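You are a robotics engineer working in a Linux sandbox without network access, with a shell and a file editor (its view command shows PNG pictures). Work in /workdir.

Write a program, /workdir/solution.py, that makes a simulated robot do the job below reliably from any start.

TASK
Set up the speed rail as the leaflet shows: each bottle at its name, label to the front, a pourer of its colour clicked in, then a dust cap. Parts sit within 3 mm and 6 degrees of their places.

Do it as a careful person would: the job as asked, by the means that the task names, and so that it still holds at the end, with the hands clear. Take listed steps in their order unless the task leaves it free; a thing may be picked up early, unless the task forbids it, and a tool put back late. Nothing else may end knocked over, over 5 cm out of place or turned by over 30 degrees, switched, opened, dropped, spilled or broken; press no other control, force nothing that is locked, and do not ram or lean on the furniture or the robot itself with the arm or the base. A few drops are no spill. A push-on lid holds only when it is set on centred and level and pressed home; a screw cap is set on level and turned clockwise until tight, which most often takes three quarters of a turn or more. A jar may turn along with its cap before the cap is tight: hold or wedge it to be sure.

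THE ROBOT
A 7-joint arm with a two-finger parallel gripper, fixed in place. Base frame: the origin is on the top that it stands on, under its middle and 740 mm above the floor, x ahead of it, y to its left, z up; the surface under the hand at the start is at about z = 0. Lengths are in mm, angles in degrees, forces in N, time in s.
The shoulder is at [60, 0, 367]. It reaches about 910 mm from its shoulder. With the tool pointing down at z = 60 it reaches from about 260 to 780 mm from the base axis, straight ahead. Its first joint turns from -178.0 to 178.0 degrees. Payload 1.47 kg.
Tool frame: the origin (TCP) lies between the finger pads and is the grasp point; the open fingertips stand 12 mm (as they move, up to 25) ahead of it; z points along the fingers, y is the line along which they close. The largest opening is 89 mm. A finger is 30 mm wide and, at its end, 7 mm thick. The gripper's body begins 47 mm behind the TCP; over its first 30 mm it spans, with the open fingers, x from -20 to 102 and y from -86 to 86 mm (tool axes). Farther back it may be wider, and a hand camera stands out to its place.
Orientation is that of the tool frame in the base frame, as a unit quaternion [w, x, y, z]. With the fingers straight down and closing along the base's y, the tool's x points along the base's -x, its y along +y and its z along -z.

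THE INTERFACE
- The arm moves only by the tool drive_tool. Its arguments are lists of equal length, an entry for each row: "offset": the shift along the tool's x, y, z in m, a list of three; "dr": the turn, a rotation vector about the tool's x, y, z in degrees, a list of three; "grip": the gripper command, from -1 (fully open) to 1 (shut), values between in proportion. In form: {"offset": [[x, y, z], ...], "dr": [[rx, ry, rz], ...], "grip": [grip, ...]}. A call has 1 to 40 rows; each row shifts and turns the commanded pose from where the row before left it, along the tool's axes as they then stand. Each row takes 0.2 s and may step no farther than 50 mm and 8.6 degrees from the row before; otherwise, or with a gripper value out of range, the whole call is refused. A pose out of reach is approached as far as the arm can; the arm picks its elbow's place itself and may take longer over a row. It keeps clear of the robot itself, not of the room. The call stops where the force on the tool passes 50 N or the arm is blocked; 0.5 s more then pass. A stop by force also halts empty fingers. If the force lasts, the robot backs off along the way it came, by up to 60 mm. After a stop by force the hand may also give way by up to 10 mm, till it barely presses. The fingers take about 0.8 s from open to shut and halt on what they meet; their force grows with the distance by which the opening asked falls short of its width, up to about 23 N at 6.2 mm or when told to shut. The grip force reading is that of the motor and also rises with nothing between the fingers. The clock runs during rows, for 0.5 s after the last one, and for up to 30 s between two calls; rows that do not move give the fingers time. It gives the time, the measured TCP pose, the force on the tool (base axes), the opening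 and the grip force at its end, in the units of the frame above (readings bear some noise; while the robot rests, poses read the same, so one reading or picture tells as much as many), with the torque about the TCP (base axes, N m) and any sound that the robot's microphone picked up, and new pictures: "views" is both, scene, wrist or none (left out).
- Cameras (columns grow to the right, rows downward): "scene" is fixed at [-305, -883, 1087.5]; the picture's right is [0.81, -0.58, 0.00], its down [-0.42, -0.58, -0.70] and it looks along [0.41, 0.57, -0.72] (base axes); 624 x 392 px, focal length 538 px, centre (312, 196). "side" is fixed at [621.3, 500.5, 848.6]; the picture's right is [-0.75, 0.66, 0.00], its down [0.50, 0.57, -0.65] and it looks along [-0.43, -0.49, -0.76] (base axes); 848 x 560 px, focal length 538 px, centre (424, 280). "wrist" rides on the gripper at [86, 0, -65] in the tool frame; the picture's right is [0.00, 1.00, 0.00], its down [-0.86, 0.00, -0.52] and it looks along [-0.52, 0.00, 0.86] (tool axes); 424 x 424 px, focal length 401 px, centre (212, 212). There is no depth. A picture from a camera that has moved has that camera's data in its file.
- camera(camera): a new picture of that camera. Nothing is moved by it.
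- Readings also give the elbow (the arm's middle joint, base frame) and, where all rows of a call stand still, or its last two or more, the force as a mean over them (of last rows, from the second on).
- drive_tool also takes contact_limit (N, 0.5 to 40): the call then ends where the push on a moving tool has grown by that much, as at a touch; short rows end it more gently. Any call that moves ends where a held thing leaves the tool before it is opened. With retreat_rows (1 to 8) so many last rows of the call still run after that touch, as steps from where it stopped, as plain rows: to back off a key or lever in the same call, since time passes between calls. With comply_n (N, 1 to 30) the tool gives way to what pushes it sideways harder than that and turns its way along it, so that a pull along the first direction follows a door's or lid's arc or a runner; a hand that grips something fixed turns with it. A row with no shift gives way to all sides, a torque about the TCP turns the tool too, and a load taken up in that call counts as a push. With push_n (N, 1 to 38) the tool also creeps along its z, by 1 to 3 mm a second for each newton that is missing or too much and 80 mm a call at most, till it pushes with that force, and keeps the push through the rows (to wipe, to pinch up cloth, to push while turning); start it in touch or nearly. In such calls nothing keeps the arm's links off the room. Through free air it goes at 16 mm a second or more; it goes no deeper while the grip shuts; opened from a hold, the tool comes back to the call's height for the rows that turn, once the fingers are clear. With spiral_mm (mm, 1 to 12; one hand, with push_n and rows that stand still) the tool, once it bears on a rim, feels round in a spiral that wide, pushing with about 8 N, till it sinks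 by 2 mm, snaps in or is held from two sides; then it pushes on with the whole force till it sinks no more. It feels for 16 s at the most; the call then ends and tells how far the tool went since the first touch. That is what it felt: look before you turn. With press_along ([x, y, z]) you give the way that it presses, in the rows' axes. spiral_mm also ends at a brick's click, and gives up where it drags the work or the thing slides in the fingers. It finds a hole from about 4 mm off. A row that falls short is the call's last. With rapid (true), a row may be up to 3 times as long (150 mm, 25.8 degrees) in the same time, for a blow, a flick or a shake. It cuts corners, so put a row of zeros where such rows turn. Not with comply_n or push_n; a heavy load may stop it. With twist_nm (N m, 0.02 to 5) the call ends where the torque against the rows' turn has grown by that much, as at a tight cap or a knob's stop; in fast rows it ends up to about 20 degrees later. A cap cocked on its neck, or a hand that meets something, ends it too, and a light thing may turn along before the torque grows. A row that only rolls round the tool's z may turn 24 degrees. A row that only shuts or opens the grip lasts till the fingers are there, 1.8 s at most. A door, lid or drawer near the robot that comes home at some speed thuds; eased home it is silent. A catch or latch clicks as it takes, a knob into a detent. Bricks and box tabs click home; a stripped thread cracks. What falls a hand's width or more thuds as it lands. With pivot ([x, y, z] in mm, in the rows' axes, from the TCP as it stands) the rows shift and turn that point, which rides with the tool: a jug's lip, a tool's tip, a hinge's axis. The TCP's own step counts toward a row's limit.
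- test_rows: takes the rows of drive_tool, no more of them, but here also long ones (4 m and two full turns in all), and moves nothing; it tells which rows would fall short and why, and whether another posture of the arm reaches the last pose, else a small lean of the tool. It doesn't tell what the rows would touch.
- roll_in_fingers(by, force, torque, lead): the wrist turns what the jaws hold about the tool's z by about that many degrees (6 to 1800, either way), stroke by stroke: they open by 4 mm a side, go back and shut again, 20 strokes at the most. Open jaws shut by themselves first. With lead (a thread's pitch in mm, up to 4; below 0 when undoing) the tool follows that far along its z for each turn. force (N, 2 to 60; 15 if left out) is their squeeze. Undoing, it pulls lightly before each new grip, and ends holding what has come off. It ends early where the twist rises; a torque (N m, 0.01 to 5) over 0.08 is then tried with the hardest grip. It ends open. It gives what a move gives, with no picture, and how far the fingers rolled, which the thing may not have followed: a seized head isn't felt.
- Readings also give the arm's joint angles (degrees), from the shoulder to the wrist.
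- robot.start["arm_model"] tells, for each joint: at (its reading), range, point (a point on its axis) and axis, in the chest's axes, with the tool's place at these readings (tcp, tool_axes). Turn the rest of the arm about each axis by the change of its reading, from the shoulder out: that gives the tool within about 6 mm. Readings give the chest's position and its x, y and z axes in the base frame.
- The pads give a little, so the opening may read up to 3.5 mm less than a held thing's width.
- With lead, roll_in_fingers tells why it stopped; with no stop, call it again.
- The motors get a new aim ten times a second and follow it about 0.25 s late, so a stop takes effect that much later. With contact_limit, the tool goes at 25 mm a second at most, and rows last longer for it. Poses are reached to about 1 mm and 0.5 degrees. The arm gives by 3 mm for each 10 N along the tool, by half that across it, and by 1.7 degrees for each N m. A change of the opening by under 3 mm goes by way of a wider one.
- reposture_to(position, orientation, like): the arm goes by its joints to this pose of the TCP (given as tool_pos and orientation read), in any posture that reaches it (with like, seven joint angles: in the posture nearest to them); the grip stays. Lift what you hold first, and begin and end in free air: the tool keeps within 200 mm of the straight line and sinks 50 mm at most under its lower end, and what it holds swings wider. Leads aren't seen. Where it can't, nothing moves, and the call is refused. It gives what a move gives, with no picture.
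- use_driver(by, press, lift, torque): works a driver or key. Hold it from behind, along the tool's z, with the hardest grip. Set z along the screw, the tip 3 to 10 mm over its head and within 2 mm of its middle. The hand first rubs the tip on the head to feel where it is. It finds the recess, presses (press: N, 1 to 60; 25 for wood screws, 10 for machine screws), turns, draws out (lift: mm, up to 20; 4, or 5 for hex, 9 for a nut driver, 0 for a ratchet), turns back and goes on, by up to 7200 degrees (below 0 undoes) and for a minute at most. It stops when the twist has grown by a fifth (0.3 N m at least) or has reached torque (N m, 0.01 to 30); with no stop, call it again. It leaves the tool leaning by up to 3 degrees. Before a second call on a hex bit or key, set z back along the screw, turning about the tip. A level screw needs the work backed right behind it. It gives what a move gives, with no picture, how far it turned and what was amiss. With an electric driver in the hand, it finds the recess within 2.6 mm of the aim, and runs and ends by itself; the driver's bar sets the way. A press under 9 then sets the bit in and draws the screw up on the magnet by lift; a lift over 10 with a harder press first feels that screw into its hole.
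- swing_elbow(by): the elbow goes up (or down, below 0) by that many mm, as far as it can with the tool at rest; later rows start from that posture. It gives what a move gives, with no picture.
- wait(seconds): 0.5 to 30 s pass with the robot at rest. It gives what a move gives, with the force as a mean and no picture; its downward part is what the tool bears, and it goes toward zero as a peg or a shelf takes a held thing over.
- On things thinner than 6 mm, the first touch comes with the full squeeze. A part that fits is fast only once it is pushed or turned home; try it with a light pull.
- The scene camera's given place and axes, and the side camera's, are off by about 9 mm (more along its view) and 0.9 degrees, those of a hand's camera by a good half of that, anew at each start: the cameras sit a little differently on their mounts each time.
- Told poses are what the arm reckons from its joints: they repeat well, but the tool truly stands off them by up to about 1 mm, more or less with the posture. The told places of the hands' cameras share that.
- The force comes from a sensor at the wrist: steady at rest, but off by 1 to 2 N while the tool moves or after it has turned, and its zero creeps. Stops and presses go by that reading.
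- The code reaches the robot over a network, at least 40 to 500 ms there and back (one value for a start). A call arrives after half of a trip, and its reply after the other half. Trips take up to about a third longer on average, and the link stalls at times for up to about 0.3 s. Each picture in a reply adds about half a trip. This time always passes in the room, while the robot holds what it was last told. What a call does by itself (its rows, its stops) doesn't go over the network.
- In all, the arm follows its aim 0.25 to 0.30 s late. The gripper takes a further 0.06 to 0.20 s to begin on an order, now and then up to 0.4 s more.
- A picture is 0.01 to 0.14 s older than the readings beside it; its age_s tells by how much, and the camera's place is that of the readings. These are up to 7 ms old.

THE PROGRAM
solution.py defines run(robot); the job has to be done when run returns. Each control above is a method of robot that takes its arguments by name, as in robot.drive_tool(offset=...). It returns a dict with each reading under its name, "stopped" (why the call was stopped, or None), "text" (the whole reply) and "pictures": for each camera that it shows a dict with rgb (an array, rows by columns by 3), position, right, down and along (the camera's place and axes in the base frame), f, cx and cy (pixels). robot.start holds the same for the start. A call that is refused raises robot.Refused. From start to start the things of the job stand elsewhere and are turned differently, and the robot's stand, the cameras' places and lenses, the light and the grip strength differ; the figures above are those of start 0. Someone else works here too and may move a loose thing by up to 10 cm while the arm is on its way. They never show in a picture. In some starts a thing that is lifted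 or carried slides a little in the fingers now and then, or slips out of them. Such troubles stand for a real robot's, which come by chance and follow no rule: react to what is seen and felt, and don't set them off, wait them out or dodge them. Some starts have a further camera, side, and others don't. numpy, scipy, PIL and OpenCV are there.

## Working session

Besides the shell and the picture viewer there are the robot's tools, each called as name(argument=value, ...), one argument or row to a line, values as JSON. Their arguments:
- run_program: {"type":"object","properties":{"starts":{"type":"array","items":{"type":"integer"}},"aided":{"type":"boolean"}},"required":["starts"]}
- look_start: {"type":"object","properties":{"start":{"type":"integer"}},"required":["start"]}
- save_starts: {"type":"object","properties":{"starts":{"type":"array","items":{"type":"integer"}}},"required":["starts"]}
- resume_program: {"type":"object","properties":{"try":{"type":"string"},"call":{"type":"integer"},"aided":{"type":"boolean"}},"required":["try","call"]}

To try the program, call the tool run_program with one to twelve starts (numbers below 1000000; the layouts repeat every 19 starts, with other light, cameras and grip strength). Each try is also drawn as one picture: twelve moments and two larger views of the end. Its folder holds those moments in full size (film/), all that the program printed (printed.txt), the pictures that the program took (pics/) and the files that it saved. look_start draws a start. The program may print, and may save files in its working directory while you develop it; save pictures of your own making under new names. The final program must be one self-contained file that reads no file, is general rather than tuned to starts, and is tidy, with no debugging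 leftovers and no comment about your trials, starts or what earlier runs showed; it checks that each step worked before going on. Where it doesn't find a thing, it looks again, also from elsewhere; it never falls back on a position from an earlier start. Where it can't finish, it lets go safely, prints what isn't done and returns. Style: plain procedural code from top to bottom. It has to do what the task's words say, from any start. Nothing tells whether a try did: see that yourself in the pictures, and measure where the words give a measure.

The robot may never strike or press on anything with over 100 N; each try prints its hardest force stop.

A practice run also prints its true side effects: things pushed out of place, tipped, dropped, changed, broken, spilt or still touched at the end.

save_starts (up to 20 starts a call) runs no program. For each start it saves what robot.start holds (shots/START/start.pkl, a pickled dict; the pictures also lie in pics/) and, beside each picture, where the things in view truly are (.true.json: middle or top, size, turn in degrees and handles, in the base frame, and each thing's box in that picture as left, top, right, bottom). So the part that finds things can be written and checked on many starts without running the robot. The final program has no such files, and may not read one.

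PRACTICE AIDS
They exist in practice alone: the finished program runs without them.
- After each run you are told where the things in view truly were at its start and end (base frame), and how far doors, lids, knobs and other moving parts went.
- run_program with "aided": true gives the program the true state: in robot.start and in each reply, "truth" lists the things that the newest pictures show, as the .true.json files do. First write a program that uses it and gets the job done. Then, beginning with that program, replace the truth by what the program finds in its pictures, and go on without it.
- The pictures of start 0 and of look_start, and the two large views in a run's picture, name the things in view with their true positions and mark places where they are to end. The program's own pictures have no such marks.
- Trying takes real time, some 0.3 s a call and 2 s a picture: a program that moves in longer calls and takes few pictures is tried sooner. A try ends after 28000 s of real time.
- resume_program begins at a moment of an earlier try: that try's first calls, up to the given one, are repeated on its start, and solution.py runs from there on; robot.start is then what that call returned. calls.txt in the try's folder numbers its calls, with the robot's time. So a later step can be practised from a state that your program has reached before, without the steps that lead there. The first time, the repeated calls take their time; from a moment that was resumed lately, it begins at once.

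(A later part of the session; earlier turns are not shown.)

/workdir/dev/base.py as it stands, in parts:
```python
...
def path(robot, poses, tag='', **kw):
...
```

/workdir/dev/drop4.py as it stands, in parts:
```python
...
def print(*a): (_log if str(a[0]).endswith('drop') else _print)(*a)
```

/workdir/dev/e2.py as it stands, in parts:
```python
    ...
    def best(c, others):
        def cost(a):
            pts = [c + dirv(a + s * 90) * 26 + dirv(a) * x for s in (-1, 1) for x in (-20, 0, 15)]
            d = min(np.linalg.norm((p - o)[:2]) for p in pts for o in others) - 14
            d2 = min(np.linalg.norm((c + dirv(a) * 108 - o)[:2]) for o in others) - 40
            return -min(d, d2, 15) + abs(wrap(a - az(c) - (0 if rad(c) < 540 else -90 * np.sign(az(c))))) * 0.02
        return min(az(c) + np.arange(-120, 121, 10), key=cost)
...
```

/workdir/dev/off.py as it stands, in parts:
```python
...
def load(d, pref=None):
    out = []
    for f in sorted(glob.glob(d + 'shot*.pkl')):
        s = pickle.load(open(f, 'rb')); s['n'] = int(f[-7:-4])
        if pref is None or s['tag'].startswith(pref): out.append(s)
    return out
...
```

```bash
cd /workdir && cat > /tmp/chk.py <<'EOF'
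import numpy as np, glob, cv2, json, os
D={110:((229,102,-104),[(271,277,-103),(255,208,-104),(238,137,-104),(220,68,-102),(202,-2,-102),(186,-73,-103)],[(272,278),(221,68),(256,208),(185,-73),(203,-2),(238,137)]),
111:((262,-102,-90),[(263,78,-90),(263,5,-90),(263,-66,-91),(261,-139,-90),(261,-210,-91),(261,-283,-90)],[(260,-139),(263,-66),(264,5),(262,-210),(262,-284),(263,77)]),
112:((230,100,-80),[(200,277,-81),(212,206,-80),(223,134,-82),(236,64,-81),(249,-6,-81),(259,-77,-82)],[(249,-6),(237,64),(223,134),(259,-78),(200,277),(212,206)]),
113:((238,99,-94),[(250,280,-95),(245,208,-94),(240,136,-94),(235,64,-93),(229,-9,-94),(226,-82,-94)],[(229,-9),(250,280),(245,209),(227,-82),(234,64),(240,137)]),
114:((253,-99,-88),[(247,81,-88),(251,9,-88),(252,-64,-89),(254,-135,-88),(258,-208,-88),(261,-279,-90)],[(261,-279),(251,9),(253,-64),(254,-135),(259,-208),(248,82)]),
115:((215,104,-92),[(222,285,-91),(220,214,-92),(217,141,-92),(215,68,-92),(212,-3,-92),(208,-74,-93)],[(213,-3),(221,214),(217,141),(208,-75),(224,286),(215,67)]),
116:((242,99,-106),[(293,273,-107),(273,203,-106),(252,135,-106),(232,65,-106),(211,-4,-106),(190,-73,-107)],[(191,-73),(233,66),(252,136),(212,-4),(294,273),(274,203)]),
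117:((252,103,-102),[(291,279,-103),(276,208,-101),(259,139,-103),(243,68,-103),(228,-2,-102),(213,-75,-104)],[(229,-2),(276,209),(258,139),(213,-75),(291,279),(244,68)]),
118:((293,48,-84),[(274,227,-85),(281,155,-82),(290,82,-84),(297,11,-85),(305,-60,-84),(313,-131,-84)],[(313,-131),(274,227),(281,155),(298,12),(305,-59),(290,82)]),
119:((266,95,-93),[(276,276,-92),(272,204,-91),(267,131,-93),(263,60,-93),(259,-12,-92),(258,-84,-90)],[(258,-84),(262,60),(266,131),(259,-13),(276,276),(272,204)]),
120:((254,-2,-77),[(211,173,-77),(230,104,-75),(246,33,-78),(263,-37,-76),(278,-107,-77),(295,-177,-77)],[(295,-178),(229,105),(245,33),(278,-108),(263,-37),(210,173)]),
121:((275,0,-86),[(263,181,-87),(267,108,-85),(272,36,-87),(279,-36,-87),(284,-108,-86),(289,-180,-87)],[(280,-36),(264,182),(268,109),(284,-109),(289,-180),(271,36)])}
rows=[]
for s,(r,b,c) in D.items():
    b=np.array(b,float);c=np.array(c,float);a=np.radians(r[2])
    w=np.array(r[:2])+np.outer(np.arange(6)-2.5,[np.cos(a),np.sin(a)])*72
    print(s,'bottle-well %.1f'%np.linalg.norm(b[:,:2]-w,axis=1).max(),'label %.0f'%np.abs(b[:,2]-r[2]).max(),'cap-bottle %.1f'%np.linalg.norm(c[:,None]-b[:,:2],axis=2).min(0).max())
    d=glob.glob('runs/03[12]_start%d/pics'%s)[0]
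    fs=sorted(glob.glob(d+'/*_wrist.json'),key=lambda f:int(os.path.basename(f).split('_')[0]))[-14:]
    tiles=[]
    for k in range(6):
        P=np.array([*b[k,:2],160.]);best=None
        for f in fs:
            j=json.load(open(f));v=P-np.array(j['position']);z=v@np.array(j['along'])
            u=np.array([j['cx']+j['f']*(v@np.array(j['right']))/z,j['cy']+j['f']*(v@np.array(j['down']))/z])
            e=np.linalg.norm(u-212)
            if best is None or e<best[0]: best=(e,f,u,z)
        im=cv2.imread(best[1][:-5]+'.png');im=np.clip(im*(215/np.percentile(im,97)),0,255).astype(np.uint8);sc=250/best[3]
        tiles.append(cv2.resize(cv2.getRectSubPix(im,(int(100*sc),int(170*sc)),tuple(map(float,best[2]))),(100,170))[::-1,::-1])
    t=np.ascontiguousarray(np.hstack(tiles+[np.zeros((170,12,3),np.uint8)]));cv2.putText(t,str(s),(2,14),0,0.5,(0,255,255),1);rows.append(t)
cv2.imwrite('tmp/end12.png',np.vstack([np.hstack(rows[i:i+2]) for i in range(0,12,2)]))
EOF
python /tmp/chk.py; cat runs/03[12]_start*/printed.txt | grep -c slipped; grep -l slipped runs/03[12]_start*/printed.txt | wc -l; cat runs/03[12]_start*/printed.txt | grep -o "the [a-z]* slipped" | sort | uniq -c; cmp solution.py runs/032_start121/solution.py && cmp solution.py runs/031_start110/solution.py && echo same; grep -nE "open\(|pickle|truth|imwrite|imread|trial|debug|TODO" solution.py; python -m pyflakes solution.py 2>&1 | head
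```

```text
110 bottle-well 1.6 label 2 cap-bottle 1.4
111 bottle-well 1.4 label 1 cap-bottle 1.4
112 bottle-well 2.3 label 2 cap-bottle 1.0
113 bottle-well 1.5 label 1 cap-bottle 1.0
114 bottle-well 1.8 label 2 cap-bottle 1.4
115 bottle-well 2.4 label 1 cap-bottle 2.2
116 bottle-well 2.6 label 1 cap-bottle 1.4
117 bottle-well 2.5 label 2 cap-bottle 1.0
118 bottle-well 2.0 label 2 cap-bottle 1.4
119 bottle-well 1.6 label 3 cap-bottle 1.0
120 bottle-well 2.5 label 2 cap-bottle 1.4
121 bottle-well 1.5 label 1 cap-bottle 1.4
15
8
      5 the bottle slipped
      3 the cap slipped
      7 the pourer slipped
same
python3.13: No module named pyflakes
```

View /workdir/tmp/end12.png

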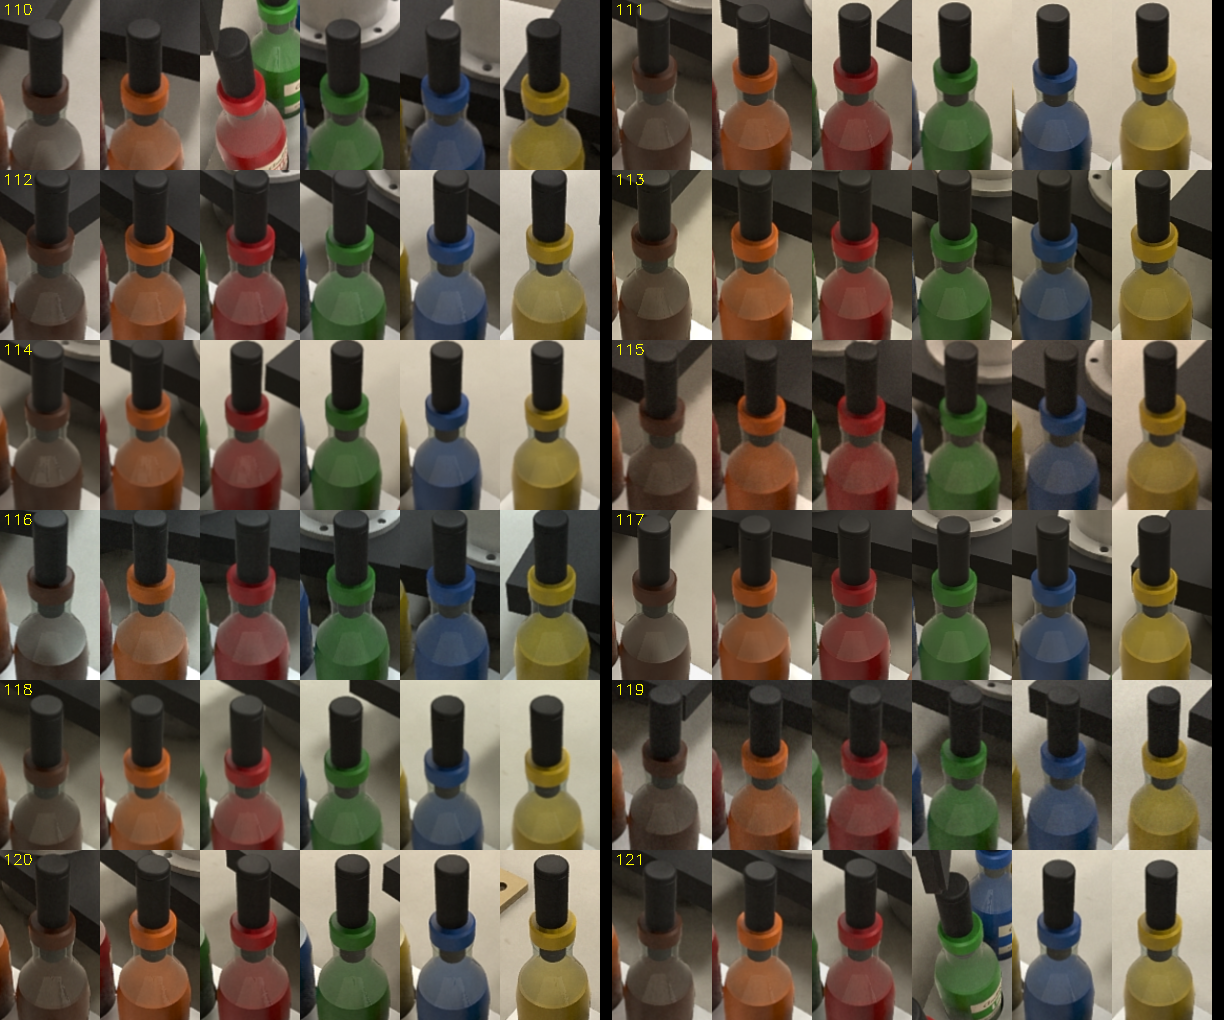

